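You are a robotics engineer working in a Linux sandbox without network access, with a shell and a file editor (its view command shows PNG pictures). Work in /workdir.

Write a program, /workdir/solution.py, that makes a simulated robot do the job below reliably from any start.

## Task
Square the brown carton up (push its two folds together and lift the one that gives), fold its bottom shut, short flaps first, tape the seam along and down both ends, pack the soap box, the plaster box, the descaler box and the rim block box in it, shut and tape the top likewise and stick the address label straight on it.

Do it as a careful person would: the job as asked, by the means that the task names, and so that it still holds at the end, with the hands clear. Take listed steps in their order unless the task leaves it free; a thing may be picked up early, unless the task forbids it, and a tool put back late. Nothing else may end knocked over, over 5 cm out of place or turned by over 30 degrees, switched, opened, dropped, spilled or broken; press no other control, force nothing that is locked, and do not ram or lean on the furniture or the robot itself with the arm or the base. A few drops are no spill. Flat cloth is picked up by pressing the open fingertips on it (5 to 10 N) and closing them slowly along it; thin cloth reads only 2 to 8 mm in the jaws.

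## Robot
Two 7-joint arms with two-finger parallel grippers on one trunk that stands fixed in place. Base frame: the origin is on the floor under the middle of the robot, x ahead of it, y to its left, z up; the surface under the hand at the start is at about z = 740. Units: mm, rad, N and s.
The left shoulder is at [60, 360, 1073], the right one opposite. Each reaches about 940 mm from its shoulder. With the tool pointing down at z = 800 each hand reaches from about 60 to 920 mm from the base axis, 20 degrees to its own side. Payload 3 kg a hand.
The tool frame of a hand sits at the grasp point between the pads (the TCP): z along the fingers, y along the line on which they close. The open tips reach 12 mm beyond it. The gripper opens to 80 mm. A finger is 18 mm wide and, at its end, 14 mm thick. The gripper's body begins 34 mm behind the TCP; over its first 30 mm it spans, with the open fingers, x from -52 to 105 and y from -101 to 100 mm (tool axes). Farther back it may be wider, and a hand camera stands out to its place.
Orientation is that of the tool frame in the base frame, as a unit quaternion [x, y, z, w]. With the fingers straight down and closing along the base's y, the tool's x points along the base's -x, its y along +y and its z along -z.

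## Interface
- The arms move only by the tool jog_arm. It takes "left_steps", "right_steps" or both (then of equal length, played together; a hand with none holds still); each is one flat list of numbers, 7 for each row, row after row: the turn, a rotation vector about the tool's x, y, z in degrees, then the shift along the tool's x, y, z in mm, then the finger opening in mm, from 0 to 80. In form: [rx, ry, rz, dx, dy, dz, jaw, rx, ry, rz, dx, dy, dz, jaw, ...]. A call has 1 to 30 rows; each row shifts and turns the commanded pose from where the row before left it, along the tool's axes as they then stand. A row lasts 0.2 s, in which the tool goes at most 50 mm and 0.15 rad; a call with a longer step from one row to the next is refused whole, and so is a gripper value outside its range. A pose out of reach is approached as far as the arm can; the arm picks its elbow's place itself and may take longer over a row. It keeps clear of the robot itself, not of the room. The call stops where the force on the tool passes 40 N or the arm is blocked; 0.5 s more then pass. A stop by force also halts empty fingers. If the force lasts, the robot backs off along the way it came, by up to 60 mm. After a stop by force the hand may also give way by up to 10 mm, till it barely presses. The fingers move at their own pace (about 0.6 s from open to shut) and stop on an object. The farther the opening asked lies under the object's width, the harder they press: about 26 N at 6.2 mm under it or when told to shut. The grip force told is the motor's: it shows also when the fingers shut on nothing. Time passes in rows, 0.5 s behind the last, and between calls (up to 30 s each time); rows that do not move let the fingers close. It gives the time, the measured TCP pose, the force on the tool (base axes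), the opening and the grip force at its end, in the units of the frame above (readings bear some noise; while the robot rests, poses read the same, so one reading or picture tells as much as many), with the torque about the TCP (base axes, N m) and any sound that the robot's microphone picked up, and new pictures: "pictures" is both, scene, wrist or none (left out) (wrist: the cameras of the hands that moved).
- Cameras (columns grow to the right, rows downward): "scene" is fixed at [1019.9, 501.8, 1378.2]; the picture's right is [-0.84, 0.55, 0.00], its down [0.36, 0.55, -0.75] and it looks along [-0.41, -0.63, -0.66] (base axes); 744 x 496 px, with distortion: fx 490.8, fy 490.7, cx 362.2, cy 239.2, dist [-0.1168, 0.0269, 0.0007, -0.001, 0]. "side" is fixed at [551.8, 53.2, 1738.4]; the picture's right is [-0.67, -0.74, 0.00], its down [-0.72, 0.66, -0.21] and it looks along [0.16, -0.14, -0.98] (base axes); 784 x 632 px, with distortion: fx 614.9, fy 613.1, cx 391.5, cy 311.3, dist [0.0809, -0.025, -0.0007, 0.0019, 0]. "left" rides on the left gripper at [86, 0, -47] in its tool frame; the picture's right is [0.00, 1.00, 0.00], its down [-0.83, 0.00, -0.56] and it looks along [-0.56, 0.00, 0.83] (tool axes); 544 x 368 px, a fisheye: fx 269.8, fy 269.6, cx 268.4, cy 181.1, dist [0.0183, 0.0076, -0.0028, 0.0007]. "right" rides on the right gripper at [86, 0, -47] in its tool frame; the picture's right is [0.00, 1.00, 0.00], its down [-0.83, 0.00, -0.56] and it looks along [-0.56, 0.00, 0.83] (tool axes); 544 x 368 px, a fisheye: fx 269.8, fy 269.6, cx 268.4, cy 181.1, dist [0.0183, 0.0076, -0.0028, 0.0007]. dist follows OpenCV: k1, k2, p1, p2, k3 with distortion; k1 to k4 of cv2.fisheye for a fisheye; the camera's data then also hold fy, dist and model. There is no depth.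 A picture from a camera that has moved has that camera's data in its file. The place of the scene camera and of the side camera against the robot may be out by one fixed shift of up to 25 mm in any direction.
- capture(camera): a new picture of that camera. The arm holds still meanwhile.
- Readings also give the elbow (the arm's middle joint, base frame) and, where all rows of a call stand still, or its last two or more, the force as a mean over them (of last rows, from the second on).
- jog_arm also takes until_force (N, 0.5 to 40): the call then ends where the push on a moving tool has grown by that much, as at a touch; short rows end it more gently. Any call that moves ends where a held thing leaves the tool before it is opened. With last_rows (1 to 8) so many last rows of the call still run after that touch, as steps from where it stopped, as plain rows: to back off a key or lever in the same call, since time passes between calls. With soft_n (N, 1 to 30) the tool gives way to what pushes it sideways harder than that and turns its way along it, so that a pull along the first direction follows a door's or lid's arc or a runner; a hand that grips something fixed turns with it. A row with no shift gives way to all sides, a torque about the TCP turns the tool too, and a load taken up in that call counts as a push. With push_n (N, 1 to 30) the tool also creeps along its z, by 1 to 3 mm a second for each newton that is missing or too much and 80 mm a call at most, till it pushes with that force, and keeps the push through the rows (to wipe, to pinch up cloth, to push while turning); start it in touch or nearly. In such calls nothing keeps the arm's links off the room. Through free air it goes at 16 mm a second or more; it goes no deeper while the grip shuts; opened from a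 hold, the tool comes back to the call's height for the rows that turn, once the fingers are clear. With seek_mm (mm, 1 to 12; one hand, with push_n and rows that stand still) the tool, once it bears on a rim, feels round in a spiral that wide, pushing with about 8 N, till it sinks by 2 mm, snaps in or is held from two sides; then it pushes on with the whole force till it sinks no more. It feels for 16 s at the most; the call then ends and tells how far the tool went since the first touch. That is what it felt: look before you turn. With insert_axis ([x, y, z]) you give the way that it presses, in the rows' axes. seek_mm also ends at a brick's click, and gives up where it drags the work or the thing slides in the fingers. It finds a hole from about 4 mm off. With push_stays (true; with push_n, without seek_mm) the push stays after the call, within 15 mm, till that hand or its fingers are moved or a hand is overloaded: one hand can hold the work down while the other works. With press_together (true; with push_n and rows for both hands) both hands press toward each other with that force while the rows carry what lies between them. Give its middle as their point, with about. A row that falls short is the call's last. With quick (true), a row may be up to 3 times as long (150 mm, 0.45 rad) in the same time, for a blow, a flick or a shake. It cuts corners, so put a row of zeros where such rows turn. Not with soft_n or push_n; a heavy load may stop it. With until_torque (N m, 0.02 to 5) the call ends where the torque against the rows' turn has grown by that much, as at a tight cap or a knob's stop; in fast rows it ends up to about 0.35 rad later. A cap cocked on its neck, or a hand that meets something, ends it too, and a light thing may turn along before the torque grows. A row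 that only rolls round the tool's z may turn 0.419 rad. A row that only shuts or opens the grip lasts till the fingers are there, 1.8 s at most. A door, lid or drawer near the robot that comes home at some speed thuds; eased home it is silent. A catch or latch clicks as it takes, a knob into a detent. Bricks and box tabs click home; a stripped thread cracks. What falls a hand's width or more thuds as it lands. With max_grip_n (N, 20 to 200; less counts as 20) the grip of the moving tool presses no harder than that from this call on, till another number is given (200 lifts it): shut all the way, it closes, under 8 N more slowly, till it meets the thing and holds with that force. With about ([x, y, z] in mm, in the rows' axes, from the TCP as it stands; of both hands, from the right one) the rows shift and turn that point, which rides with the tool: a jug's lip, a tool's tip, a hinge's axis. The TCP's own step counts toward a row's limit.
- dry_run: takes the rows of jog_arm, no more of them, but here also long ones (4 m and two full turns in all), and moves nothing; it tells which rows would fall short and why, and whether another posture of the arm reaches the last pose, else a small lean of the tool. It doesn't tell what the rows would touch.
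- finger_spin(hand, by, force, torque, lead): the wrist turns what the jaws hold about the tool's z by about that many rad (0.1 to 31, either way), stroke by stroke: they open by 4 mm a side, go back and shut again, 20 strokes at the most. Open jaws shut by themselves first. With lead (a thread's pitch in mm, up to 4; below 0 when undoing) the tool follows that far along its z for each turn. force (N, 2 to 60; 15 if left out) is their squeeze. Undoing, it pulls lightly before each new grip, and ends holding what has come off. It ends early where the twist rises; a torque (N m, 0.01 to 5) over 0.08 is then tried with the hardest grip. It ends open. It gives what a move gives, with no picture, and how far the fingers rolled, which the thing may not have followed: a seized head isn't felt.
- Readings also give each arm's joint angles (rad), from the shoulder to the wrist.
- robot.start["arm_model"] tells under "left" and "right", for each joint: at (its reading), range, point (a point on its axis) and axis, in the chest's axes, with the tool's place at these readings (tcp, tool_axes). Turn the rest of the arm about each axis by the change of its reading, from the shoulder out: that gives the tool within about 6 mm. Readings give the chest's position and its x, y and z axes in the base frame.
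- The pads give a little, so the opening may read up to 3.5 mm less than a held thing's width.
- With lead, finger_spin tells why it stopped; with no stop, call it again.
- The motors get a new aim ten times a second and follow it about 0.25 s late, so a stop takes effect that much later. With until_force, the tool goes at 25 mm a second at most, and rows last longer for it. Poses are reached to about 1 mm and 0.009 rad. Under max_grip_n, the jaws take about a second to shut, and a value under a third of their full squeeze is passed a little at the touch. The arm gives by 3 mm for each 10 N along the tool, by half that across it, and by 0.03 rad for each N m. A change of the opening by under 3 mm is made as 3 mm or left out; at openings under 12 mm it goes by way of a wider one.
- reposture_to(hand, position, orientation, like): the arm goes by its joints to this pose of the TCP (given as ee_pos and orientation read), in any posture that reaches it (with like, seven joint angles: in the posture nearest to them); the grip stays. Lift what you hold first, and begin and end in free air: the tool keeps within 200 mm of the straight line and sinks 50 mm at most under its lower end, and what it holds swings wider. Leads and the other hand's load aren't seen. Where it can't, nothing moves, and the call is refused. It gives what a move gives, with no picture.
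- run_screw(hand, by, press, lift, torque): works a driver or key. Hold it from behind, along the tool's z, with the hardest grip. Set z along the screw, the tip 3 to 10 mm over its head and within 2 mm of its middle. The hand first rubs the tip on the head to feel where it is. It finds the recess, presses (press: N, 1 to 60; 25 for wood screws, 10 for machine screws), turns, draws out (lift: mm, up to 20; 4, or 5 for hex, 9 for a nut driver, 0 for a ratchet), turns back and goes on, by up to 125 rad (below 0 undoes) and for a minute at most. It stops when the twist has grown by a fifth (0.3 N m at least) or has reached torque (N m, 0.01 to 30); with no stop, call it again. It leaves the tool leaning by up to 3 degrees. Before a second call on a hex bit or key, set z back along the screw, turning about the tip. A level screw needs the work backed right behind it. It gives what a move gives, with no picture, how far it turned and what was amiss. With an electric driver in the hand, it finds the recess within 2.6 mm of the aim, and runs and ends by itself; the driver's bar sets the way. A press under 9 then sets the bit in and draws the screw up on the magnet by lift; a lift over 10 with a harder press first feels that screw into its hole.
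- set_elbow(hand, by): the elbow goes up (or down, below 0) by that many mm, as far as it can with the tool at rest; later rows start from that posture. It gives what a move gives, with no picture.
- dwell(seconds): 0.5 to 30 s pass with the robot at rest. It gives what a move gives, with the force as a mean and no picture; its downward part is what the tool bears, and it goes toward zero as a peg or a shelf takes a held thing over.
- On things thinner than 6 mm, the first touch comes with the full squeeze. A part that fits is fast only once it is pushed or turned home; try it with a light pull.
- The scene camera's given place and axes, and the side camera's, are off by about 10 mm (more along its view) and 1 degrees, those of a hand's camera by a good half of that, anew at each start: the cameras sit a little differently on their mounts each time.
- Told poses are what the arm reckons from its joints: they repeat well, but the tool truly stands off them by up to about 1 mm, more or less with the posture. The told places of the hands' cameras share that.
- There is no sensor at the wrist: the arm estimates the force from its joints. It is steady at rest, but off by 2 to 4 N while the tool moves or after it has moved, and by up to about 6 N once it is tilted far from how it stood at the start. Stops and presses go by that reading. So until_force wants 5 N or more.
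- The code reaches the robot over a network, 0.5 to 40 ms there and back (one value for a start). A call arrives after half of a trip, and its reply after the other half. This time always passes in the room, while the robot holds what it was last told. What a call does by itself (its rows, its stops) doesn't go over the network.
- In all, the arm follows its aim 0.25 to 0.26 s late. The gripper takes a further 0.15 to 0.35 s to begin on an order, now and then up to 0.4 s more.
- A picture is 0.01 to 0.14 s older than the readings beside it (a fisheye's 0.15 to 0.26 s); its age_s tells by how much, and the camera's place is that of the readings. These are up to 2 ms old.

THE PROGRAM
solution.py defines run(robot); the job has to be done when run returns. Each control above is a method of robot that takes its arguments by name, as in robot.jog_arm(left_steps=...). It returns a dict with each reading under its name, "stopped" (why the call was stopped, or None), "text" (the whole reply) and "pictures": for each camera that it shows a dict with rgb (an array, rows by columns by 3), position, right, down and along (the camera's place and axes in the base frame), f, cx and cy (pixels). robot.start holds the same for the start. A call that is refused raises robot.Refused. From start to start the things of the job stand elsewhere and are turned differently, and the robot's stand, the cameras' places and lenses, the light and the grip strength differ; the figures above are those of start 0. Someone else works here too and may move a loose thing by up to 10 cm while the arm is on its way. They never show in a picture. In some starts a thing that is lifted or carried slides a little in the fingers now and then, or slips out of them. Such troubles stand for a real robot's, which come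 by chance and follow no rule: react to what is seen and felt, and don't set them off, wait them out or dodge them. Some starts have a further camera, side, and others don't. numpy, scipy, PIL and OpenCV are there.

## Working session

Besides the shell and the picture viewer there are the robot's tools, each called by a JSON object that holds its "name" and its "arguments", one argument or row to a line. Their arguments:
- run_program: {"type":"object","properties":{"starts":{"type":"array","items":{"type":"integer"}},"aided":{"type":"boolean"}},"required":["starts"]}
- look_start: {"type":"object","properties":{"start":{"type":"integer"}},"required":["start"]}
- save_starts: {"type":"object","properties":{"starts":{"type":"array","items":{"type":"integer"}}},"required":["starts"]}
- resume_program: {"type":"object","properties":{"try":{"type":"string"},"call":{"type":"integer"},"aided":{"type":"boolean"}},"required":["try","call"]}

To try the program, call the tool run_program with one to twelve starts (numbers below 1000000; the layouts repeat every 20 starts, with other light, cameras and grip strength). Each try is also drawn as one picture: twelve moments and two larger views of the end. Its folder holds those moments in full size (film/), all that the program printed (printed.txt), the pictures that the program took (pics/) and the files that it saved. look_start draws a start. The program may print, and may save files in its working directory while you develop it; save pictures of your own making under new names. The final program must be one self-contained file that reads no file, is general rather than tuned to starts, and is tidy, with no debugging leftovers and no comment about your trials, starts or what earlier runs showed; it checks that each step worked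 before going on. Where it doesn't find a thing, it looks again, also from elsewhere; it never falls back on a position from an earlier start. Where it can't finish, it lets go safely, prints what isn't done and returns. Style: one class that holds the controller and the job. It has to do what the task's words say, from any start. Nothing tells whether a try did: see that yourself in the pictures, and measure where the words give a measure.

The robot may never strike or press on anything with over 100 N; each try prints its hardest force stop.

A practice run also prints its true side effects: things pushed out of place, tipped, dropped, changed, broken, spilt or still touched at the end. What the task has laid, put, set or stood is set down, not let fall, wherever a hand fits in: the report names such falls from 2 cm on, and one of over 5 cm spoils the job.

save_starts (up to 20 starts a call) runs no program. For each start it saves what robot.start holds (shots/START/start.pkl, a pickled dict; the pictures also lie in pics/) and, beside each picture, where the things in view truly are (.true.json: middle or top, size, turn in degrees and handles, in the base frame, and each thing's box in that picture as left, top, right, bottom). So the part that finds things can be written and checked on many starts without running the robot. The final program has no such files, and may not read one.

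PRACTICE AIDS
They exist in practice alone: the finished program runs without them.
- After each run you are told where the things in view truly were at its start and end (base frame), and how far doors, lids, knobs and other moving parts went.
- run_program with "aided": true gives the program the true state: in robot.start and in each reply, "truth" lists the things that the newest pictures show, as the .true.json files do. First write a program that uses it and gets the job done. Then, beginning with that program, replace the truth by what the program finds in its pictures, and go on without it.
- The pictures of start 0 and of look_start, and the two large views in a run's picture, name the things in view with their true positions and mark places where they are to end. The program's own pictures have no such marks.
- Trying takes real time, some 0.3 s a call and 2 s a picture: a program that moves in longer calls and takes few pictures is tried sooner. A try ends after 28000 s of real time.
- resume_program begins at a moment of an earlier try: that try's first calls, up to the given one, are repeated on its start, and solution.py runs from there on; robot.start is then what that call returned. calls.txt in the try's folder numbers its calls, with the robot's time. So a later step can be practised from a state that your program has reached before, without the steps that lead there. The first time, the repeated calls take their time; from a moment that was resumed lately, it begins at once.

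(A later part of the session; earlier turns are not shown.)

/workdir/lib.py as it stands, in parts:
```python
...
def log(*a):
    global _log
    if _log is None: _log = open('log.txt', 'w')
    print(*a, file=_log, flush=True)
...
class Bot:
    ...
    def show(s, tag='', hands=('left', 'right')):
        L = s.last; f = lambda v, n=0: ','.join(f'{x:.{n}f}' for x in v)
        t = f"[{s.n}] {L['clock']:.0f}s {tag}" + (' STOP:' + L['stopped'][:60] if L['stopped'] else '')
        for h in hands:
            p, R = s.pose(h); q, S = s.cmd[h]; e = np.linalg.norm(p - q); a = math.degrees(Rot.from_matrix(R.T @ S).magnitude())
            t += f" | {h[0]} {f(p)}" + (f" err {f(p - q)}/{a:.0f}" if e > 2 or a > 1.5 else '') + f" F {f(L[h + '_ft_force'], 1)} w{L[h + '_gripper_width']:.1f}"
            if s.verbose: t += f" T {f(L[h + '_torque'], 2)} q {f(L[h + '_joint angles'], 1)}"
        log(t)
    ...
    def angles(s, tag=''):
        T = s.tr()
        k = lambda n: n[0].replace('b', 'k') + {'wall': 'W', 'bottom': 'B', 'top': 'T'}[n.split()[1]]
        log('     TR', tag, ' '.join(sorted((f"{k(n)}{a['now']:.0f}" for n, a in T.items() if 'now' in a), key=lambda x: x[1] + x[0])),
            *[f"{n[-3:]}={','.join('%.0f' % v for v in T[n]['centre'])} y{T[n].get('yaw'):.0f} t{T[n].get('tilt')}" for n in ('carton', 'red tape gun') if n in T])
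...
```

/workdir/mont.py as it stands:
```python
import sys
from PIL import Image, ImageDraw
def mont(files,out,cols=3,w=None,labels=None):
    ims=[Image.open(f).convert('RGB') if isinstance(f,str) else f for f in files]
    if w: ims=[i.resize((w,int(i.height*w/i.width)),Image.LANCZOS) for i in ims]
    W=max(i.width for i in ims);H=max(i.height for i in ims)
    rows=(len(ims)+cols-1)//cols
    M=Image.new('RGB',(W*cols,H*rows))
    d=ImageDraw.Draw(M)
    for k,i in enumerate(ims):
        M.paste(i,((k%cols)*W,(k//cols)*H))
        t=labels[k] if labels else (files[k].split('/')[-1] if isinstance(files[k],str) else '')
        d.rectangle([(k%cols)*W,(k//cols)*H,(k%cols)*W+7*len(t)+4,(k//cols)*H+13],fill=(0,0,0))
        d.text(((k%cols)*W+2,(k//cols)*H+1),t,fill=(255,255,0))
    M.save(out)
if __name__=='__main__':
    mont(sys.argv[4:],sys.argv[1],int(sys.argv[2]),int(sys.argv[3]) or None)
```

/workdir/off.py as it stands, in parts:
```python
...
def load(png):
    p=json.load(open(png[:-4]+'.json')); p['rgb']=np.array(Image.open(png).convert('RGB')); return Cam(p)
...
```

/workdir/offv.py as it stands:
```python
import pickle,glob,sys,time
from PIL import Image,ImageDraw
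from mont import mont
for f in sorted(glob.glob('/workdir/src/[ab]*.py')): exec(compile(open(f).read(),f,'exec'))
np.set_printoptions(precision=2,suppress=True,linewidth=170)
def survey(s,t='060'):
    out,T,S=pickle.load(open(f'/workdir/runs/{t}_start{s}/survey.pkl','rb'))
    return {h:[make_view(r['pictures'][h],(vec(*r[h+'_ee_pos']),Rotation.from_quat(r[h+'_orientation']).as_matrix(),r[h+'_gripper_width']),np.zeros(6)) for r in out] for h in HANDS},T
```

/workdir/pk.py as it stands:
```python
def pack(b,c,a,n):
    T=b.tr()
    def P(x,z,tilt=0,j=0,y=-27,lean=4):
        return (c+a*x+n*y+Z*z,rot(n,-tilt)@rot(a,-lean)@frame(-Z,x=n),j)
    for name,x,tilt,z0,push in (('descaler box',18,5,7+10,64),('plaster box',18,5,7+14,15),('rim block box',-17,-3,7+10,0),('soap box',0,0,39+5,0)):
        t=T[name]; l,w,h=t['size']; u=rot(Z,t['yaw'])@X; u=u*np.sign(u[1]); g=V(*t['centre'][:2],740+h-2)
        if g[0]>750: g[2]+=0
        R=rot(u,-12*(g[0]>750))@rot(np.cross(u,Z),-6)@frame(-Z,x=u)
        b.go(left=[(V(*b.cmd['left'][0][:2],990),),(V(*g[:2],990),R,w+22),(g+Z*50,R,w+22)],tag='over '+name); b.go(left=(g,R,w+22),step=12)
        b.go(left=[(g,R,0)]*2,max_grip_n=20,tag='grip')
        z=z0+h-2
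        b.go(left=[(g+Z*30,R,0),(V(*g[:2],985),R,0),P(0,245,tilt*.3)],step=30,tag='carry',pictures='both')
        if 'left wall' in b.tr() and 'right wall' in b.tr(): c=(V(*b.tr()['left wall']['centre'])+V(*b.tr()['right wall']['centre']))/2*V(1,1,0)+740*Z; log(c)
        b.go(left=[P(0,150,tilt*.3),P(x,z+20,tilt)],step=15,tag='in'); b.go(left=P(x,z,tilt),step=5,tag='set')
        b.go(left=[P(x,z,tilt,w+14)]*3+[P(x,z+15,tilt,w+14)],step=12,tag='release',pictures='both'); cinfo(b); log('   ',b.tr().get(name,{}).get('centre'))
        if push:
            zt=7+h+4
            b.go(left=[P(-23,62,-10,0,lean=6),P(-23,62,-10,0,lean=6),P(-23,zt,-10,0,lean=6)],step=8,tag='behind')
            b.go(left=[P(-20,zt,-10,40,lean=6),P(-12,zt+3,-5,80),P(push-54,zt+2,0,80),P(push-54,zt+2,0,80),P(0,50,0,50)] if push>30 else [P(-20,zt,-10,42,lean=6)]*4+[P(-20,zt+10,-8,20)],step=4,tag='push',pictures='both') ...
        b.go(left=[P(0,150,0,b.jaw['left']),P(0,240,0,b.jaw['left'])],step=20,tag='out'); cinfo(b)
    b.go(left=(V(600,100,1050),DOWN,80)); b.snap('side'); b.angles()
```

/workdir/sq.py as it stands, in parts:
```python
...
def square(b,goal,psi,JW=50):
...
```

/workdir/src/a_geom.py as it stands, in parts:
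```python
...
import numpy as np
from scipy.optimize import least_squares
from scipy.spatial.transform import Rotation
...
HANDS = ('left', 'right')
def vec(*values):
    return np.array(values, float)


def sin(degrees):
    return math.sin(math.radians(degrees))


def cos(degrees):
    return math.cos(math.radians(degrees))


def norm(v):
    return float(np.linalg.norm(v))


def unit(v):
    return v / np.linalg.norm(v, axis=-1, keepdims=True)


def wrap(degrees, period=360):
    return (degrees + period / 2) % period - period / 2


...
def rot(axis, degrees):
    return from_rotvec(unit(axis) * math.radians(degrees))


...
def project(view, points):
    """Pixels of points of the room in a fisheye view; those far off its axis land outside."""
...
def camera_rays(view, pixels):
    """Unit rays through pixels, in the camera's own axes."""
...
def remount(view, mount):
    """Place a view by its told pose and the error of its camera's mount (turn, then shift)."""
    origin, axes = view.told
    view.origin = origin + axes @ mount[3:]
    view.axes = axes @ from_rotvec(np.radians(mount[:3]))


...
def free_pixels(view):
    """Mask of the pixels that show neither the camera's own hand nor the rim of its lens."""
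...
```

View /workdir/v/a.png

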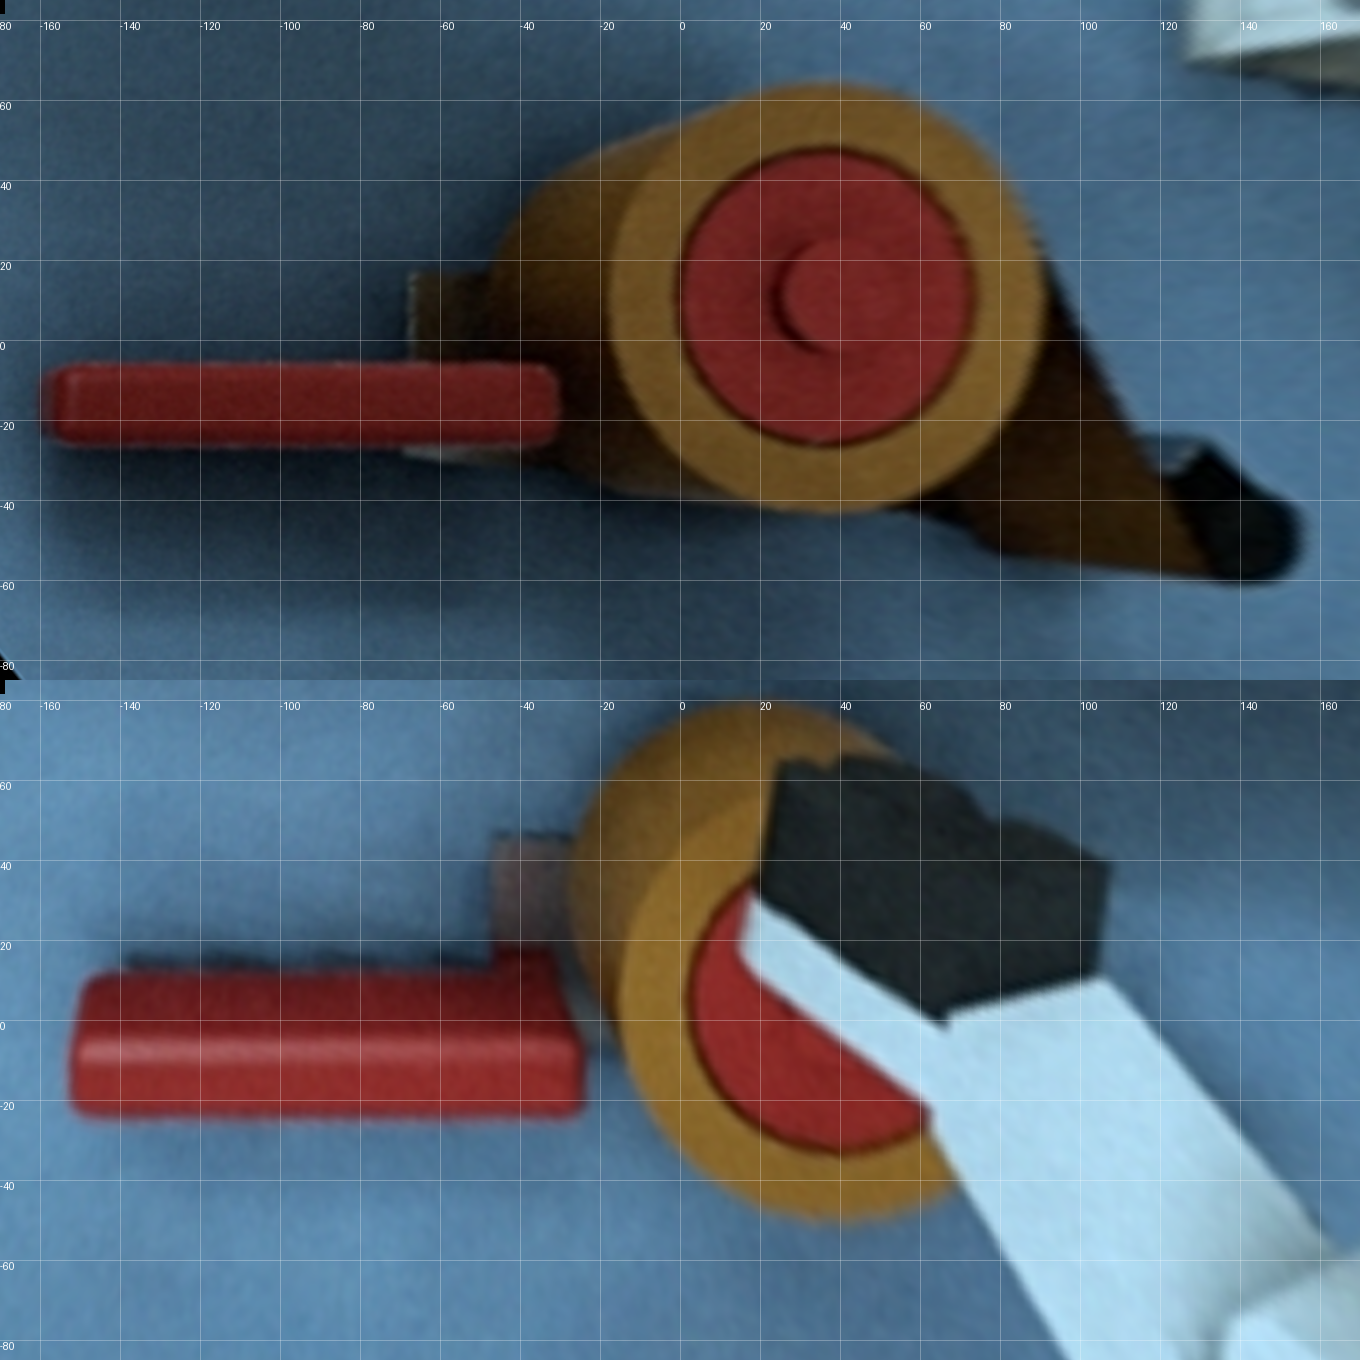

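```bash
cd /workdir; python3 - <<'E'
s=open('src/a_geom.py').read()
s=s.replace("from scipy.optimize import least_squares","from scipy.ndimage import gaussian_filter1d\nfrom scipy.optimize import least_squares")
open('src/a_geom.py','w').write(s)
E
cat > src/b_vision.py <<'E'


def features(view):
    grey = cv2.cvtColor(view.rgb, cv2.COLOR_RGB2GRAY)
    found, codes = cv2.SIFT_create(contrastThreshold=0.01, edgeThreshold=8).detectAndCompute(grey, view.free)
    rays = camera_rays(view, np.array([point.pt for point in found]) - 0.25)
    return rays, np.sqrt(codes / codes.sum(axis=1, keepdims=True))


def matched_rays(views):
    """For each pair of views, the rays to the details that both of them show."""
    found = [features(view) for view in views]
    pairs = []
    for i, j in combinations(range(len(views)), 2):
        (rays_i, codes_i), (rays_j, codes_j) = found[i], found[j]
        planes = unit(np.cross(rays_i @ views[i].axes.T, views[j].origin - views[i].origin))
        likeness = np.where(np.abs(planes @ views[j].axes @ rays_j.T) < 0.08, codes_i @ codes_j.T, 0)
        best = np.argsort(-likeness, axis=1)[:, :2]
        rows = np.arange(len(best))
        apart = np.sqrt(np.maximum(2 - 2 * likeness[rows[:, None], best], 0))
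        sure = (apart[:, 0] < np.minimum(0.5, 0.75 * apart[:, 1])) & (likeness.argmax(axis=0)[best[:, 0]] == rows)
        pairs.append((views[i], views[j], rays_i[sure], rays_j[best[sure, 0]]))
    return pairs


def find_mount(views):
    """The mount error that makes the views of one camera agree, and how many details then do."""
    pairs = matched_rays(views)

    def misfit(mount):
        for view in views:
            remount(view, mount)
        errors = []
        for first, second, rays_1, rays_2 in pairs:
            rays_1, rays_2 = rays_1 @ first.axes.T, rays_2 @ second.axes.T
            base = second.origin - first.origin
            plane_1, plane_2 = np.cross(rays_1, base), np.cross(rays_2, base)
            scale = first.focal[0] / np.sqrt((plane_1 ** 2 + plane_2 ** 2).sum(axis=1))
            errors.append(scale * (plane_1 * rays_2).sum(axis=1))
        return np.concatenate(errors + [mount[:3], mount[3:] / 15])

    mount = np.zeros(6)
    for pixels in (4, 1.5, 0.5):
        mount = least_squares(misfit, mount, loss='cauchy', f_scale=pixels, x_scale=[1, 1, 1, 6, 6, 6]).x
    return mount, int((np.abs(misfit(mount)) < 1).sum())


# ---------------------------------------------------------------- colours and edges

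# Hues as log(red / green) and log(blue / green) against the table's, and how far off they may be.
HUES = {'brown': (0.38, -0.49, 24), 'red': (1.0, -0.2, 22), 'purple': (0.6, 0.21, 26), 'green': (-0.29, -0.44, 35),
        'blue': (-0.25, 0.29, 35), 'yellow': (0.27, -0.95, 15)}


def ramp(value, none, full):
    return np.clip((value - none) / (full - none), 0, 1)


def lookup(image, pixels):
    """Values of an image at pixels of any shape, zero outside it."""
    flat = pixels.reshape(-1, pixels.shape[-2], 2).astype(np.float32)
    return cv2.remap(image, flat, None, cv2.INTER_LINEAR).reshape(pixels.shape[:-1] + image.shape[2:])


def log_colours(view):
    """Two hue channels and the brightness."""
    red, green, blue = cv2.split(np.log(cv2.GaussianBlur(view.rgb.astype(np.float32), (0, 0), 0.7) + 8))
    return cv2.merge([red - green, blue - green, (red + green + blue) / 3])


def develop(view, table_colour):
    """Add the colours against the table's, and the edges (by twice their angle), to a view."""
    view.colours = log_colours(view) - table_colour.astype(np.float32)
    weighted = view.colours * np.float32([1.5, 1.5, 1])
    gx, gy = cv2.Sobel(weighted, -1, 1, 0, scale=1 / 8), cv2.Sobel(weighted, -1, 0, 1, scale=1 / 8)
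    xx, xy, yy = (gx * gx).sum(axis=2), (gx * gy).sum(axis=2), (gy * gy).sum(axis=2)
    strongest = cv2.dilate(xx + yy, np.ones((5, 5), np.uint8)) + 0.025 ** 2
    view.edges = cv2.merge([(xx - yy) / strongest, 2 * xy / strongest]) * view.free[..., None]
    view.tints = {}


def tint(view, colour):
    """How surely each pixel has this colour, from 0 to 1."""
    if colour not in view.tints:
        u, v, light = cv2.split(view.colours)
        if colour == 'white':
            sure = ramp(light, -0.15, 0.2) * ramp(np.hypot(u - 0.15, v + 0.12), 0.17, 0.1)
        else:
            u0, v0, spread = HUES[colour]
            along = (u * u0 + v * v0) / (u0 * u0 + v0 * v0)
            off = np.abs(np.degrees(np.arctan2(u * v0 - v * u0, u * u0 + v * v0)))
            sure = ramp(along, 0.58 if colour == 'brown' else 0.4, 0.8) * ramp(off, spread, 0.6 * spread)
        view.tints[colour] = sure.astype(np.float32)
    return view.tints[colour]


def seen_share(views, images, points):
    """For each point the mean of the images over the views that show it, and the number of these."""
    total, count = 0, 0
    for view, image in zip(views, images):
        pixels = project(view, points)
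        shown = lookup(view.free, pixels) > 0
        total, count = total + shown * lookup(image, pixels), count + shown
    return total / np.maximum(count, 1), count


# ---------------------------------------------------------------- fitting solid models to views
# A model turns a vector of parameters into parts: (shape, position, axes).

def block(size, tinted=True, spacing=9):
    half = np.array(size, float) / 2
    points, tangents = [], []
    for axis in np.flatnonzero(half > 3):
        count = math.ceil(2 * half[axis] / spacing)
        for step, first, second in product((np.arange(count) + 0.5) / count * 2 - 1, (-1, 1), (-1, 1)):
            points.append(np.insert([float(first), second], axis, step) * half)
            tangents.append(np.eye(3)[axis])
    return SimpleNamespace(points=np.array(points), tangents=np.array(tangents), tinted=tinted,
                           normals=np.vstack([np.eye(3), -np.eye(3)]), offsets=np.r_[half, half])


def cylinder(radius, height, tinted=True):
    turn = np.linspace(0, 2 * np.pi, 40, endpoint=False)
    out = np.column_stack([np.cos(turn), np.sin(turn), 0 * turn])
    return SimpleNamespace(points=np.vstack([radius * out + side * height / 2 * Z for side in (1, -1)]),
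                           tangents=np.tile(np.cross(Z, out), (2, 1)), tinted=tinted,
                           normals=np.vstack([out, Z, -Z]), offsets=np.r_[[radius] * 40, height / 2, height / 2])


def first_hit(parts, origin, rays):
    """How far each ray goes before it meets a part, and whether that part has the model's colour."""
    distance, tinted = np.full(len(rays), np.inf), np.zeros(len(rays))
    for shape, position, axes in parts:
        normals = shape.normals @ axes.T
        speed = rays @ normals.T + 1e-12
        reach = (shape.offsets - normals @ (origin - position)) / speed
        enter = np.where(speed < 0, reach, -np.inf).max(axis=1)
        hit = (enter > 0) & (enter < np.where(speed > 0, reach, np.inf).min(axis=1)) & (enter < distance)
        distance[hit], tinted[hit] = enter[hit], shape.tinted
    return distance, tinted


def edge_points(parts):
    return np.vstack([position + shape.points @ axes.T for shape, position, axes in parts])


def visible_edges(parts, view):
    """The edge points that a view shows: numbers, pixels, normals, and the side that the colour is on."""
    points = edge_points(parts)
    pixels = project(view, points)
    along = project(view, points + np.vstack([shape.tangents @ axes.T for shape, _, axes in parts])) - pixels
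    away = np.linalg.norm(points - view.origin, axis=1)
    shown = np.flatnonzero((lookup(view.free, pixels) > 0) & (np.linalg.norm(along, axis=1) * away > 60))
    distance, _ = first_hit(parts, view.origin, unit(points[shown] - view.origin))
    shown = shown[distance > away[shown] - 0.7]
    normals = unit(along[shown][:, ::-1] * [1, -1])
    sides = [first_hit(parts, view.origin, camera_rays(view, pixels[shown] + step * normals) @ view.axes.T)[1]
             for step in (1.2, -1.2)]
    return shown, pixels[shown], normals, sides[0] - sides[1]


def evidence(view, colour, pixels, normals, sides, offsets):
    """How much the picture looks like the model's edge, at these offsets across each edge point."""
    across = pixels[:, None] + normals[:, None] * offsets[:, None]
    doubled = np.column_stack([normals[:, 0] ** 2 - normals[:, 1] ** 2, 2 * normals[:, 0] * normals[:, 1]])
    edge = np.maximum((lookup(view.edges, across) * doubled[:, None]).sum(axis=2), 0)
    image, step = tint(view, colour), 2.5 * normals[:, None]
    change = sides[:, None] * (lookup(image, across + step) - lookup(image, across - step))
    return edge * np.where(sides[:, None] == 0, 0.5, 0.4 + 1.6 * np.maximum(change, 0))


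def judge(model, params, views, colour):
    """The net support for a model's edges, and the share of its outline that is really there."""
    support, outline = 0, []
    parts = model(params)
    for view in views:
        _, pixels, normals, sides = visible_edges(parts, view)
        if len(pixels):
            found = evidence(view, colour, pixels, normals, sides, np.linspace(-1.5, 1.5, 5)).max(axis=1)
            support += (found - np.where(sides == 0, 0.15, 0.6)).sum()
            outline += list(found[sides != 0] > 0.6)
    return support, sum(outline) / (len(outline) + 5)


def refine(model, params, span, views, colour):
    """The best parameters within about this span, with the model's motion taken as linear."""
    parts = model(params)
    free = np.flatnonzero(span)
    nudged = np.array([edge_points(model(params + 0.1 * span * np.eye(len(span))[i])) for i in free])
    seen = [(view, *visible_edges(parts, view)) for view in views]
    seen = [entry for entry in seen if len(entry[1])]
    if not seen:
        return params
    slopes = np.hstack([10 * ((project(view, nudged[:, shown]) - pixels) * normals).sum(axis=2)
                        for view, shown, pixels, normals, _ in seen])
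    reach = np.clip(2 * np.percentile(np.linalg.norm(slopes, axis=0), 90), 4, 70)
    offsets = np.linspace(-reach, reach, 161)
    profiles = np.vstack([evidence(view, colour, *edges, offsets) for view, _, *edges in seen])
    profiles = gaussian_filter1d(profiles, 4, axis=1)
    profiles[:, [0, -1]] = 0
    profiles /= profiles.max(axis=1).mean() + 1e-6
    rows, random = np.arange(len(profiles)), np.random.default_rng(0)
    trials = random.uniform(-1, 1, (1500, len(free))) * random.uniform(0, 1, (1500, 1)) ** 0.3
    for width in (0.2, 0.12, 0.07, 0.04, 0.02, 0):
        columns = np.clip(np.rint(80 + trials @ slopes * (80 / reach)), 0, 160).astype(int)
        order = np.argsort((trials ** 2).sum(axis=1) - profiles[rows, columns].sum(axis=1))
        best = trials[order[:12]]
        changed = random.random((360, len(free))) < max(0.5, 1 / len(free))
        trials = np.vstack([best, np.repeat(best, 30, axis=0) + changed * random.normal(0, width, changed.shape)])
    result = params.copy()
    result[free] += best.mean(axis=0) * span[free]
    return result


def fit(model, guess, span, views, colour):
    """Fit a model to views from a guess; gives its parameters and the share of its outline found."""
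    params, span = np.array(guess, float), np.array(span, float)
    for scale in (1, 0.4, 0.15, 0.08):
        params = refine(model, params, span * scale, views, colour)
    return params, judge(model, params, views, colour)[1]


def spot(views, colour, size, height, area):
    """Where a level rectangle of this colour lies in an area (x, x, y, y): x, y and the long side's heading."""
    xs, ys = np.arange(area[0], area[1], 4.0), np.arange(area[2], area[3], 4.0)
    grid = np.stack(np.meshgrid(xs, ys, [height], indexing='ij'), axis=-1)[:, :, 0]
    share, _ = seen_share(views, [tint(view, colour) for view in views], grid)
    steps = 4.0 * np.arange(-int(math.hypot(*size) / 8 + 4), int(math.hypot(*size) / 8 + 4) + 1)
    best = (-1, None)
    for heading in range(0, 180, 6):
        long = np.abs(steps[:, None] * cos(heading) + steps * sin(heading)) - size[0] / 2
        short = np.abs(steps * cos(heading) - steps[:, None] * sin(heading)) - size[1] / 2
        outside = np.maximum(long, short)
        inner, rim = outside <= 0, (outside > 0) & (outside < 14)
        score = cv2.filter2D(share.astype(np.float32), -1, inner / inner.sum() - 0.7 * rim / rim.sum(),
                             borderType=cv2.BORDER_CONSTANT)
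        i, j = np.unravel_index(score.argmax(), score.shape)
        if score[i, j] > best[0]:
            best = (score[i, j], vec(xs[i], ys[j], heading))
    return best[1] if best[0] > 0.2 else None


# ---------------------------------------------------------------- the things of the job

LENGTH, WIDTH, HEIGHT, FLAP, BOARD = 240, 170, 101, 86, 3.5
BOXES = {'descaler box': ('blue', (80, 48, 34)), 'plaster box': ('green', (90, 52, 26)),
         'rim block box': ('yellow', (88, 50, 32)), 'soap box': ('purple', (85, 54, 30))}
LABEL, FEEDER_HEIGHT = (114, 76), 75

WALLS = [block((side, BOARD, HEIGHT)) for side in (LENGTH, WIDTH)]
FLAPS = [block((side, BOARD, FLAP)) for side in (LENGTH - 6, WIDTH - 6)]
HANDLE, ROLL, HUB = block((128, 21, 34), spacing=6), cylinder(54.5, 48, False), cylinder(37, 49)


def carton_parts(centre, axes, corner, upper, lower):
    """Walls and flaps round the third axis; corner is 90 when square.

    The flaps are folded in by the angles given, in the order right, far, left, near.
    """
    along, across, up = axes.T
    slant = cos(corner) * along + sin(corner) * across
    folds = [centre + s * LENGTH / 2 * along + t * WIDTH / 2 * slant for s, t in ((-1, -1), (1, -1), (1, 1), (-1, 1))]
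    parts = []
    for i, run in enumerate((along, slant, -along, -slant)):
        inward = np.cross(up, run)
        middle = (folds[i] + folds[(i + 1) % 4]) / 2 - BOARD / 2 * inward
        parts.append((WALLS[i % 2], middle, np.column_stack([run, inward, up])))
        for end, angle in ((1, upper[i]), (-1, lower[i])):
            out = end * cos(angle) * up + sin(angle) * inward
            hinge = middle + end * (HEIGHT / 2 - BOARD * (i % 2)) * up
            parts.append((FLAPS[i % 2], hinge + FLAP / 2 * out, np.column_stack([run, np.cross(out, run), out])))
    return parts


def lying_model(table):
    """The carton lying on a long wall: that wall's x, y and heading, and the angle of its corner."""
    def model(p):
        along = rot(Z, p[2]) @ X
        centre = vec(p[0], p[1], table + BOARD) + WIDTH / 2 * (cos(p[3]) * along + sin(p[3]) * Z)
        return carton_parts(centre, np.column_stack([along, Z, np.cross(along, Z)]), p[3], [0] * 4, [0] * 4)
    return model


def standing_model(rim, lower):
    """The carton standing on end: x, y, heading, the angle of its corner and its upper flaps' angles."""
    def model(p):
        return carton_parts(vec(p[0], p[1], rim - HEIGHT / 2), rot(Z, p[2]), p[3], p[4:8], [lower] * 4)
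    return model


def level_model(size, z):
    """A block that lies level with its middle at this height: x, y and heading."""
    shape = block(size, spacing=5)
    return lambda p: [(shape, vec(p[0], p[1], z), rot(Z, p[2]))]


def gun_parts(position, axes):
    """The tape gun, from the middle of its handle: x to the nose, y to the roll, z along the roll's axis."""
    roll = position + axes @ vec(124, 26, 0)
    return [(HANDLE, position, axes), (ROLL, roll, axes), (HUB, roll, axes)]
E
cat >> offv.py <<'E'
def draw(v,parts,k=1.5):
    im=Image.fromarray(v.rgb).resize((int(544*k),int(368*k)),Image.BICUBIC); d=ImageDraw.Draw(im)
    _,px,n,sd=visible_edges(parts,v)
    for p,m,s in zip((px+.5)*k-.5,n,sd):
        t=m[::-1]*[1,-1]*1.2; d.line([tuple(p-t),tuple(p+t)],fill=(255,0,0) if s else (0,255,255))
    return im
def table_colour(views):
    g=np.stack(np.meshgrid(np.arange(580,1000,10.),np.arange(-650,400,10.),[740.]),-1)[:,:,0]; out=[]
    for v in views:
        px=project(v,g); out.append(lookup(log_colours(v),px)[lookup(v.free,px)>0])
    c=np.vstack(out); H,a,b=np.histogram2d(c[:,0],c[:,1],bins=60,range=((-.9,.3),(-.2,1.)))
    i,j=np.unravel_index(cv2.GaussianBlur(H,(0,0),1).argmax(),H.shape)
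    return np.median(c[np.hypot(c[:,0]-a[i]-.01,c[:,1]-b[j]-.01)<.08],0)
def ready(s):
    cal=pickle.load(open('cal.pkl','rb')); W,T=survey(s)
    for h in HANDS:
        for v in W[h]: remount(v,cal[s,h]); v.free=free_pixels(v)
        c=table_colour(W[h])
        for v in W[h]: develop(v,c)
    return W,T
E
cat > t3.py <<'E'
from offv import *
for s in range(9):
    W,T=ready(s); t0=time.time(); o=f'{s}'
    f=lambda p,t,per,dy=0:'%4.1f,%4.1f,%4.1f'%(p[0]-t['centre'][0],p[1]-t['centre'][1],wrap(p[2]-t['yaw']-dy,per))
    for n,(col,size) in BOXES.items():
        g=spot(W['left'],col,size,740+size[2],(540,1000,-120,450)); p,q=fit(level_model(size,740+size[2]/2),g,(8,8,8),W['left'],col)
        o+=f' |{n[0]} {f(p,T[n],180)} {q:.2f}'
    g=spot(W['left'],'white',LABEL,815,(700,1010,-120,450)); p,q=fit(level_model((*LABEL,.4),815),g,(8,8,8),W['left'],'white'); o+=f' |L {f(p,T["address label"],180,90)} {q:.2f}'
    g=spot(W['right'],'brown',(410,273),748,(500,1000,-600,50)); g[2]-=180; g[:2]-=85*(rot(Z,g[2])@X)[:2]
    for h in HANDS[::-1]:
        p,q=fit(lying_model(740),(*g,2),(12,12,4,0),W[h],'brown'); o+=f' |C{h[0]} {f(p,T["carton"],180)} {q:.2f}'; g=p[:3]
    gm=lambda p:gun_parts(vec(p[0],p[1],769),rot(Z,p[2]))
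    g=spot(W['right'],'red',(128,24),780,(500,1000,-800,-400)); g[2]=wrap(g[2],180); pg,q=fit(gm,g,(8,8,6),W['right'],'red'); o+=f' |G {pg} {q:.2f}'
    print(o,'%.1fs'%(time.time()-t0))
    if s==2: mont([draw(W['right'][k],lying_model(740)(p)+gm(pg)) for k in (2,3,4,1)],'v/a.png',2)
E
time python3 t3.py
```

```text
0 |d  0.4, 0.7, 0.2 0.91 |p  0.2, 2.0, 0.3 0.94 |r -0.1, 1.3, 0.5 0.96 |s  0.1, 1.1, 0.2 0.91 |L -1.5, 0.3,-0.1 0.93 |Cr  2.8, 0.5,-0.1 0.97 |Cl  0.2, 0.8, 0.1 0.94 |G [ 703.47 -615.15    9.4 ] 0.87 2.2s
1 |d  0.0,-0.9, 0.8 0.91 |p  1.3,-0.9, 0.5 0.87 |r  1.6,-0.9,-0.3 0.96 |s -21.3, 7.6,-0.2 0.41 |L -2.1,-2.1,-0.2 0.91 |Cr -1.0,-0.5,-0.7 0.97 |Cl -0.4,-0.6,-0.6 0.94 |G [ 699.52 -617.59    9.96] 0.88 2.1s
2 |d  1.5,-1.8, 0.8 0.89 |p  1.3,-1.3, 1.0 0.84 |r  1.7,-1.4, 0.2 0.96 |s  0.8,-1.1, 0.2 0.91 |L -1.0,-2.0, 0.4 0.94 |Cr -0.6,-0.2, 0.1 0.97 |Cl  0.7,-1.5, 0.2 0.92 |G [ 700.52 -616.21    9.62] 0.86 2.2s
3 |d -0.1, 1.2,-0.4 0.90 |p  1.8, 1.0, 0.3 0.88 |r  2.0, 2.0, 0.2 0.93 |s  1.1,-0.2,-0.4 0.94 |L -2.4, 1.9, 0.3 0.76 |Cr  0.3, 1.3,-0.2 0.97 |Cl -0.9, 0.6,-0.3 0.96 |G [ 700.94 -614.91    9.12] 0.85 2.1s
4 |d  0.9,-1.3, 0.1 0.93 |p  2.0,-0.5,-0.6 0.86 |r  1.9,-1.6,-0.3 0.96 |s  1.7,-1.6, 0.6 0.92 |L -0.8,-1.3, 0.5 0.91 |Cr  0.2,-0.0, 0.1 0.98 |Cl  0.7,-0.5, 0.1 0.95 |G [ 700.78 -616.35    9.33] 0.88 2.0s
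5 |d -0.0, 0.3,-0.4 0.89 |p -0.6, 0.7,-0.5 0.85 |r  0.4,-0.2, 0.8 0.95 |s  0.1, 0.0, 0.1 0.87 |L -3.7, 0.2,-0.4 0.92 |Cr  0.9, 0.5,-0.0 0.97 |Cl  0.7, 0.9, 0.0 0.97 |G [ 701.49 -616.56    9.64] 0.85 2.1s
6 |d  0.5, 0.1,-0.5 0.90 |p  0.4, 0.3,-0.0 0.87 |r  1.0, 0.5, 0.3 0.96 |s -0.0,-0.1,-0.4 0.89 |L -2.0, 0.2,-0.4 0.94 |Cr -0.5,-1.5,-0.5 0.96 |Cl  0.4, 0.8,-0.4 0.96 |G [ 700.78 -618.05    9.56] 0.86 2.0s
7 |d  0.7,-0.1, 0.1 0.93 |p  1.6, 0.6, 0.5 0.89 |r  1.0, 1.0,-0.2 0.97 |s  1.0, 0.9,-0.4 0.95 |L -0.9, 0.0, 0.2 0.94 |Cr  0.8,-1.0,-0.4 0.95 |Cl  1.4,-0.0,-0.3 0.96 |G [ 701.92 -616.5     9.28] 0.87 2.0s
8 |d -0.0,-1.8, 0.0 0.90 |p -0.0,-2.3, 0.1 0.85 |r  0.7,-2.0, 0.3 0.96 |s -0.3,-2.1,-0.4 0.86 |L -3.2,-0.8,-0.3 0.89 |Cr  0.1, 0.7,-0.1 0.98 |Cl -0.2,-2.5,-0.2 0.98 |G [ 701.18 -615.7     9.47] 0.87 2.1s
real	0m24.053s
user	0m41.594s
sys	0m0.536s
```

View /workdir/v/a.png

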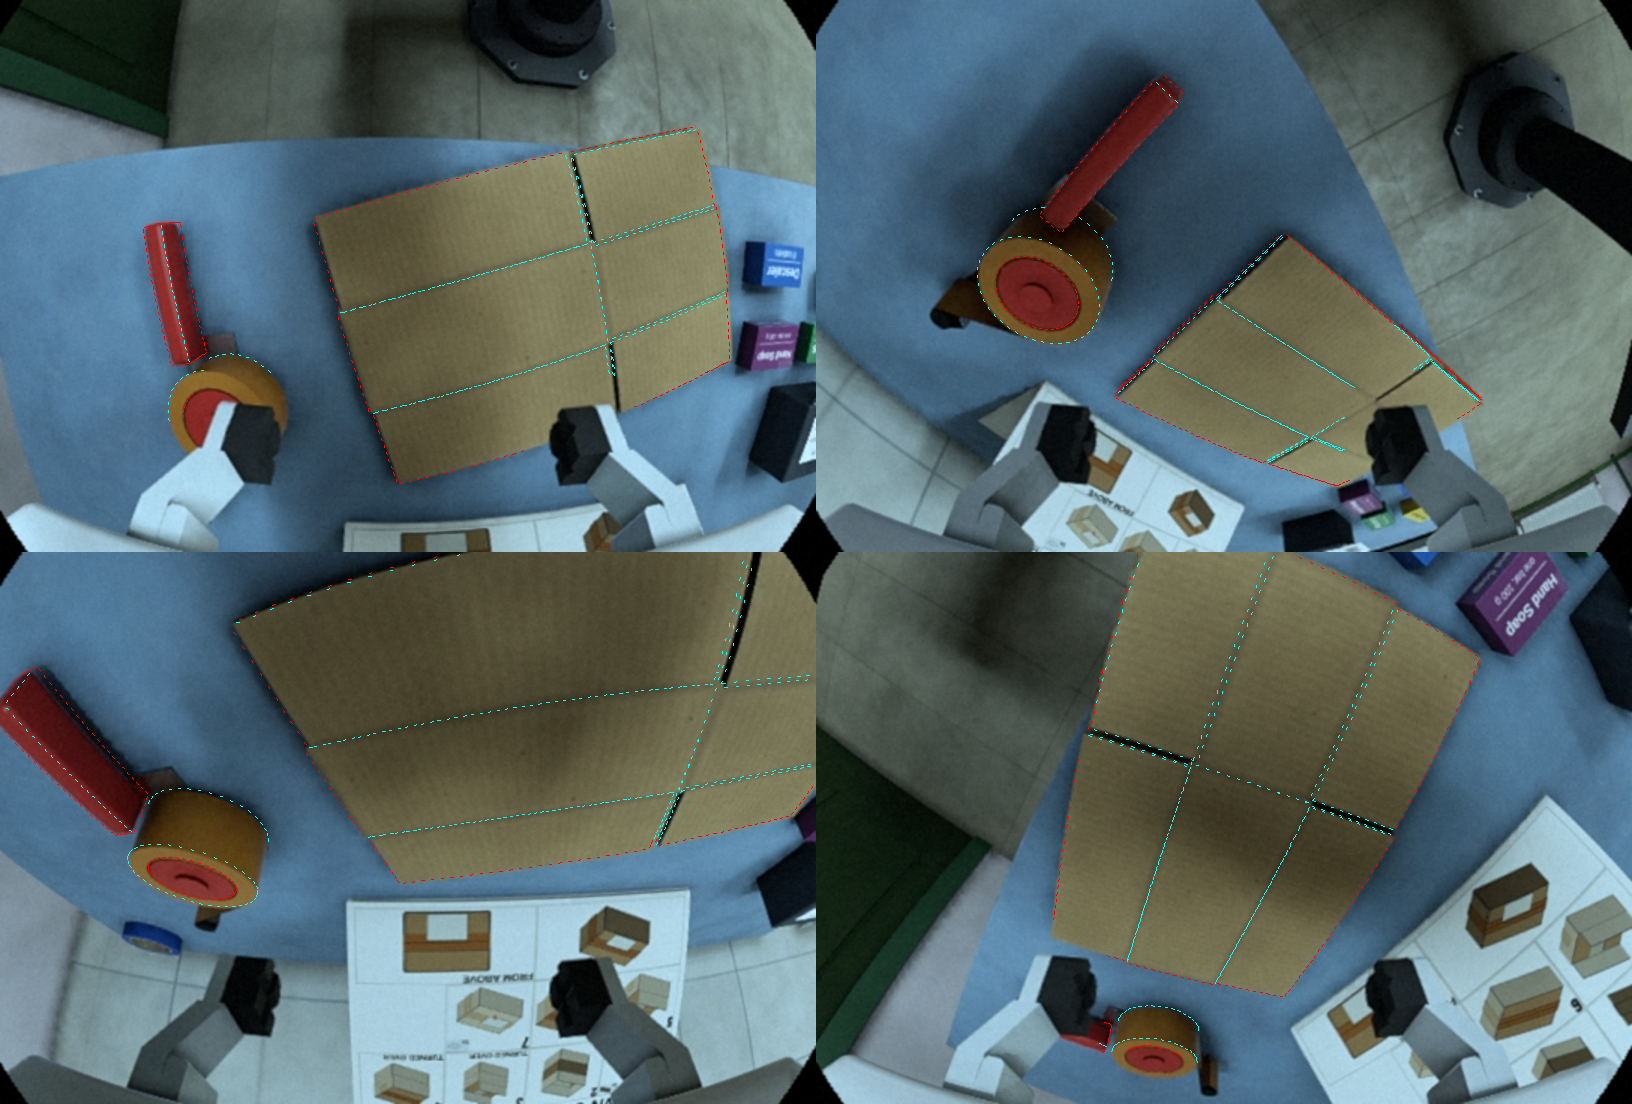

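```bash
cd /workdir; cat > t4.py <<'E'
from offv import *
def sc(s,k):
    k=np.array(k,float); n=s.normals/k; l=np.linalg.norm(n,axis=1)
    return SimpleNamespace(points=s.points*k,tangents=s.tangents,tinted=s.tinted,normals=n/l[:,None],offsets=s.offsets/l)
def gm(p):
    A=rot(Z,p[2]); pos=vec(p[0],p[1],769+p[3]); r=vec(p[0],p[1],769+p[9])+A@vec(124+p[7],26+p[8],0)
    return [(sc(HANDLE,(1+p[4]/128,1+p[5]/21,1+p[6]/34)),pos,A),(sc(ROLL,(1+p[10]/54.5,)*2+(1+p[12]/48,)),r,A),(sc(HUB,(1+p[11]/37,)*2+(1+p[13]/49,)),r,A)]
F0=list(FLAPS)
def cm(p):
    FLAPS[:]=[sc(F0[0],(1+p[4]/234,1,1+p[6]/86)),sc(F0[1],(1+p[5]/164,1,1+p[7]/86))]
    P=lying_model(740+p[8])(p); FLAPS[:]=F0; return P
G=[];C=[]
for s in range(9):
    W,T=ready(s)
    p,q=fit(gm,[701,-616,9.5]+[0]*11,[3,3,2]+[3]*11,W['right'],'red'); G.append(p)
    t=T['carton']; p,q=fit(cm,[*t['centre'][:2],t['yaw'],2,0,0,0,0,0],[3,3,1,0,4,4,4,4,3],W['right']+W['left'],'brown'); C.append(p[4:])
print(np.median(G,0),np.std(G,0),np.median(C,0),np.std(C,0),sep='\n'); print(np.array(C)[:,-1])
E
time python3 t4.py
```

```text
[ 699.86 -616.89   10.12    1.03   -0.44   -0.41   -5.02   -0.12   -0.41    1.35   -0.97   -0.44   -0.01    0.61]
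[0.81 1.01 0.28 0.7  0.75 0.38 0.48 0.7  1.01 0.94 0.29 0.48 0.71 1.03]
[-0.89  0.06  0.45 -1.03  1.39]
[1.4  0.98 0.85 0.95 0.57]
[1.12 0.36 1.58 2.06 1.39 0.79 0.62 1.53 2.07]
real	0m17.042s
user	0m26.829s
sys	0m1.507s
```

```bash
cd /workdir
for t in 026 030 038 039 046 048 053; do echo "## $t"; ls runs/${t}_start8 | tr '\n' ' '; done | cut -c1-300; cat e11.py | tail -12; cat e14.py e15.py e16.py | cut -c1-220; grep -E '^\[' runs/026_start8/log.txt | cut -c1-200 | head -40
```

```text
## 026
calls.txt film film.png log.txt pics printed.txt solution.py ## 030
calls.txt film film.png log.txt pics printed.txt solution.py ## 038
calls.txt cmds.pkl film film.png log.txt pics printed.txt solution.py ## 039
calls.txt cmds.pkl film film.png log.txt pics printed.txt solution.py ## 046
calls.txt cmds.pkl film film.png log.txt pics printed.txt solution.py ## 048
calls.txt cmds.pkl film film.png log.txt pics printed.txt solution.py ## 053
calls.txt cmds.pkl film film.png log.txt pics printed.txt solution.py 
        return hand(1,P,t)
    L0=lambda d: up(L(0,5,d),-1)
    b.go(left=[up(L0(-9),70),L0(-9)],right=[up(Rr(1.9,-5,-9),70),Rr(1.9,-5,-9)],step=40)
    b.go(left=L0(11),right=Rr(1.9,-5,11),step=5)
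    b.go(left=[L0(11),L0(11),L0(10),L0(3)],right=[Rr(6,-4,11),Rr(12,2,11),Rr(22,12,9),Rr(36,22,2)],step=8); a=ang(b)
    if a<20: raise Abort()
    for bl,br in ((12,42),(25,48),(38,54),(52,58),(64,64),(70,70),(75,75),(79,79),(80,60),(80,40),(80,20),(80,8)):
        b.go(left=L(bl,min(50,7+bl*.8),1),right=Rr(br,min(50,12+br*.6),1,8),step=10,tag=f'{bl} {br}',pictures='scene' if br==79 else None); ang(b)
    b.go(right=[Rr(8,17,-15),up(Rr(8,17,-40),80)],step=15); ang(b)
    for bl in (72,64,56):
        b.go(left=L(bl,50,1),step=10,tag=f'{bl}'); ang(b)
    b.snap('scene')
def main(robot):
    b = Bot(robot); rim=186
    c=V(703,-184.5,740); a=V(0.94551858,-0.32556815,0); n=np.cross(Z,a)
    long_flaps(b,c,a,n,rim,True)
    b.snap('side'); c,a,n=cframe(b); log(c,a); b.mem.update(c=c,a=a)
    RH=rot(n,-30)@frame(-Z,x=-a); hold=lambda x,z,j=60:(c+a*x+Z*(rim+3.5+z)-RH@V(9,0,12),RH,j)
    G0=rot(Z,9); g=V(695,-619,769)+G0@V(48,0,-3); R=frame(-Z,x=-G0[:,0])
    b.verbose=True
    b.go(right=[(V(680,-450,1080),frame(-Z,x=-X-Y*.3),50),(g+120*Z,R,50)],tag='to gun')
    b.go(left=[hold(-70,130,76),hold(-70,65,76)],tag='over'); b.angles()
    b.go(left=[hold(-70,30,60),hold(-70,0,50),hold(-70,-5,50)],step=6,tag='hold',pictures='scene'); b.angles()
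    b.go(right=[(g+50*Z,R,44)]); b.go(right=(g,R,44),step=15)
    b.go(right=[(None,None,0)]*5,tag='grip')
    b.go(right=(g+150*Z,R,0),step=10,tag='lift',pictures='scene'); gun_in_tool(b)
    T=lambda x,z,al,y=0: gtool(c+a*x+n*y+Z*(rim+3.5+z),al,-a)
    b.go(right=[(V(700,-520,1050),R,0),T(100,90,80,-130),T(140,60,90)],step=25,turn=5,tag='hang',pictures='scene'); gun_in_tool(b)
    b.snap('left'); b.snap('side'); b.angles()
def main(robot):
    b = Bot(robot); rim=186; c=b.mem['c']; a=b.mem['a']; n=np.cross(Z,a)
    T=lambda x,z,al,y=0: gtool(c+a*x+n*y+Z*(rim+3.5+z),al,-a)
    def st(*w,step=4):
        global log
        L=log; log=lambda *a:None
        b.go(right=[T(*w)]*3,step=step,turn=3); log=L
        h=[l for l in b.last['text'].split('\n') if 'heard' in l]; F=b.force('right')
        log(b.n,w,f'{F@a:.1f} {F[2]:.1f}',*h)
    b.go(left=up(b.cmd['left'],-3),step=2,tag='more')
    st(145,-85,100); st(120,-85,100,step=2); gun_in_tool(b)
    for z in range(-78,0,7): st(120,z,100)
    st(124,8,100); st(126,16,96); st(122,22,92); st(114,22,86); st(114,18,80); st(114,16,80)
    for x,z in ((104,18),(94,18),(84,17),(74,17),(64,16),(54,16),(44,15),(34,15),(24,14),(14,14),(4,12),(-6,12)): st(x,z,80)
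    b.snap('side'); b.snap('scene')
def main(robot):
    b = Bot(robot); rim=102; c=b.mem['c']; a=b.mem['a']; n=np.cross(Z,a); b.sync()
    hold_flaps(b,c,a,n,rim)
    b.snap('side'); b.snap('scene'); b.angles(); c,a,n=cframe(b); log(c,a); b.mem.update(c=c,a=a)
    gun_pick(b); tape(b,c,a,n,rim)
    gun_down(b); home(b); b.snap('side'); b.snap('scene')
[2] 21s  | l 679,-38,754 F -1.8,1.2,-0.9 w50.2 | r 640,-481,757 F 0.9,0.2,-0.3 w49.8
[3] 23s  | l 681,-47,754 err 4,9,1/1 F -1.2,21.5,1.2 w50.2 | r 641,-471,757 err -0,-10,2/0 F -0.5,-20.4,-0.6 w49.8
[4] 26s  | l 678,-46,754 err 1,2,1/1 F -1.1,6.5,-3.3 w50.2 | r 644,-445,847 err 1,-2,2/0 F -0.7,-7.6,2.3 w49.8
[5] 27s 12 42 | l 677,-49,804 F -0.4,6.1,-2.8 w50.2 | r 644,-433,858 F 0.0,-3.1,0.7 w49.8
[6] 29s 25 48 | l 677,-66,853 err 1,-0,2/0 F -1.4,3.1,-4.0 w50.2 | r 645,-420,870 F 0.3,-2.0,-0.3 w49.8
[7] 31s 38 54 | l 674,-92,896 F 1.9,5.6,-3.3 w50.2 | r 647,-405,880 F -0.1,-1.6,-0.8 w49.8
[8] 32s 52 58 | l 671,-133,936 err 1,-0,2/0 F -0.9,5.4,-4.5 w50.2 | r 648,-396,885 F -0.4,-1.7,0.5 w49.8
[9] 34s 64 62 | l 667,-175,963 err 1,1,2/0 F 1.0,5.2,-2.7 w50.2 | r 648,-386,889 F 0.8,-2.5,-1.4 w49.8
[10] 38s lower | l 666,-177,953 err 1,0,3/1 F 0.6,3.1,-4.6 w50.2 | r 641,-473,761 F 0.2,-1.6,0.2 w49.8
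[11] 40s slide | l 665,-196,901 err 1,0,2/0 F 1.2,3.1,-3.0 w50.2
[12] 46s  | r 644,-432,900 F -0.9,-1.0,0.7 w79.9
[13] 47s up | l 663,-220,901 err 1,0,2/0 F 3.5,8.7,-3.4 w50.2 | r 643,-446,900 err 1,-0,2/0 F 0.6,-1.7,5.3 w79.2
[14] 49s up | l 658,-279,901 err 1,-0,2/0 F 0.1,5.2,-1.7 w50.2 | r 640,-482,900 F 0.4,-2.0,3.9 w79.5
[15] 50s clamp | l 660,-280,901 err 4,4,3/0 F -0.9,15.0,-3.1 w50.5 | r 640,-480,900 err 1,-5,1/0 F -0.3,-12.5,3.1 w79.5
[16] 55s flip | l 732,-86,940 err 3,6,3/1 F 2.9,11.7,-3.1 w50.5 | r 709,-287,936 err -0,-5,-1/0 F -1.0,-10.9,-3.2 w79.5
[17] 56s yaw | l 753,-89,888 err 4,5,2/1 F 5.0,12.9,-3.8 w50.2 | r 685,-280,886 err -1,-3,0/1 F -4.3,-8.2,3.6 w79.9
[18] 58s down | l 753,-89,878 err 4,5,2/0 F 5.6,12.1,-3.3 w49.8 | r 686,-280,876 err -1,-4,1/1 F -2.1,-8.7,5.1 w79.9
[19] 59s open | l 755,-81,877 F 2.0,2.2,-4.8 w50.2 | r 682,-289,876 F 0.2,0.7,0.3 w79.9
[20] 60s away | l 760,-66,1027 F 2.5,2.6,-5.4 w50.2 | r 676,-303,1026 err 0,2,1/0 F -0.5,0.5,-0.6 w79.9
[ 691.5 -177.   740. ] [ 0.94551858 -0.32556815 -0.        ]
[22] 62s  | l 693,13,1081 F 0.4,2.7,-1.0 w50.2 | r 689,-365,1081 err -0,2,1/0 F 0.0,0.5,-1.2 w79.9
[23] 65s over | l 499,-139,1039 err 0,-1,3/0 F -1.5,2.4,-0.1 w79.9 | r 844,-254,1050 err -0,3,1/0 F 0.2,0.2,-0.7 w35.6
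[24] 66s  | l 498,-140,983 err -0,-2,2/1 F -1.8,1.1,0.3 w79.9 | r 844,-255,995 err 0,2,2/0 F 0.9,0.0,1.6 w35.6
[25] 68s ph(10, 30, 60, 90) | l 532,-152,977 err -32,9,47/1 F -8.3,2.2,2.5 w79.2 | r 806,-243,985 err 28,-9,43/0 F 6.0,-2.2,0.9 w34.6
```

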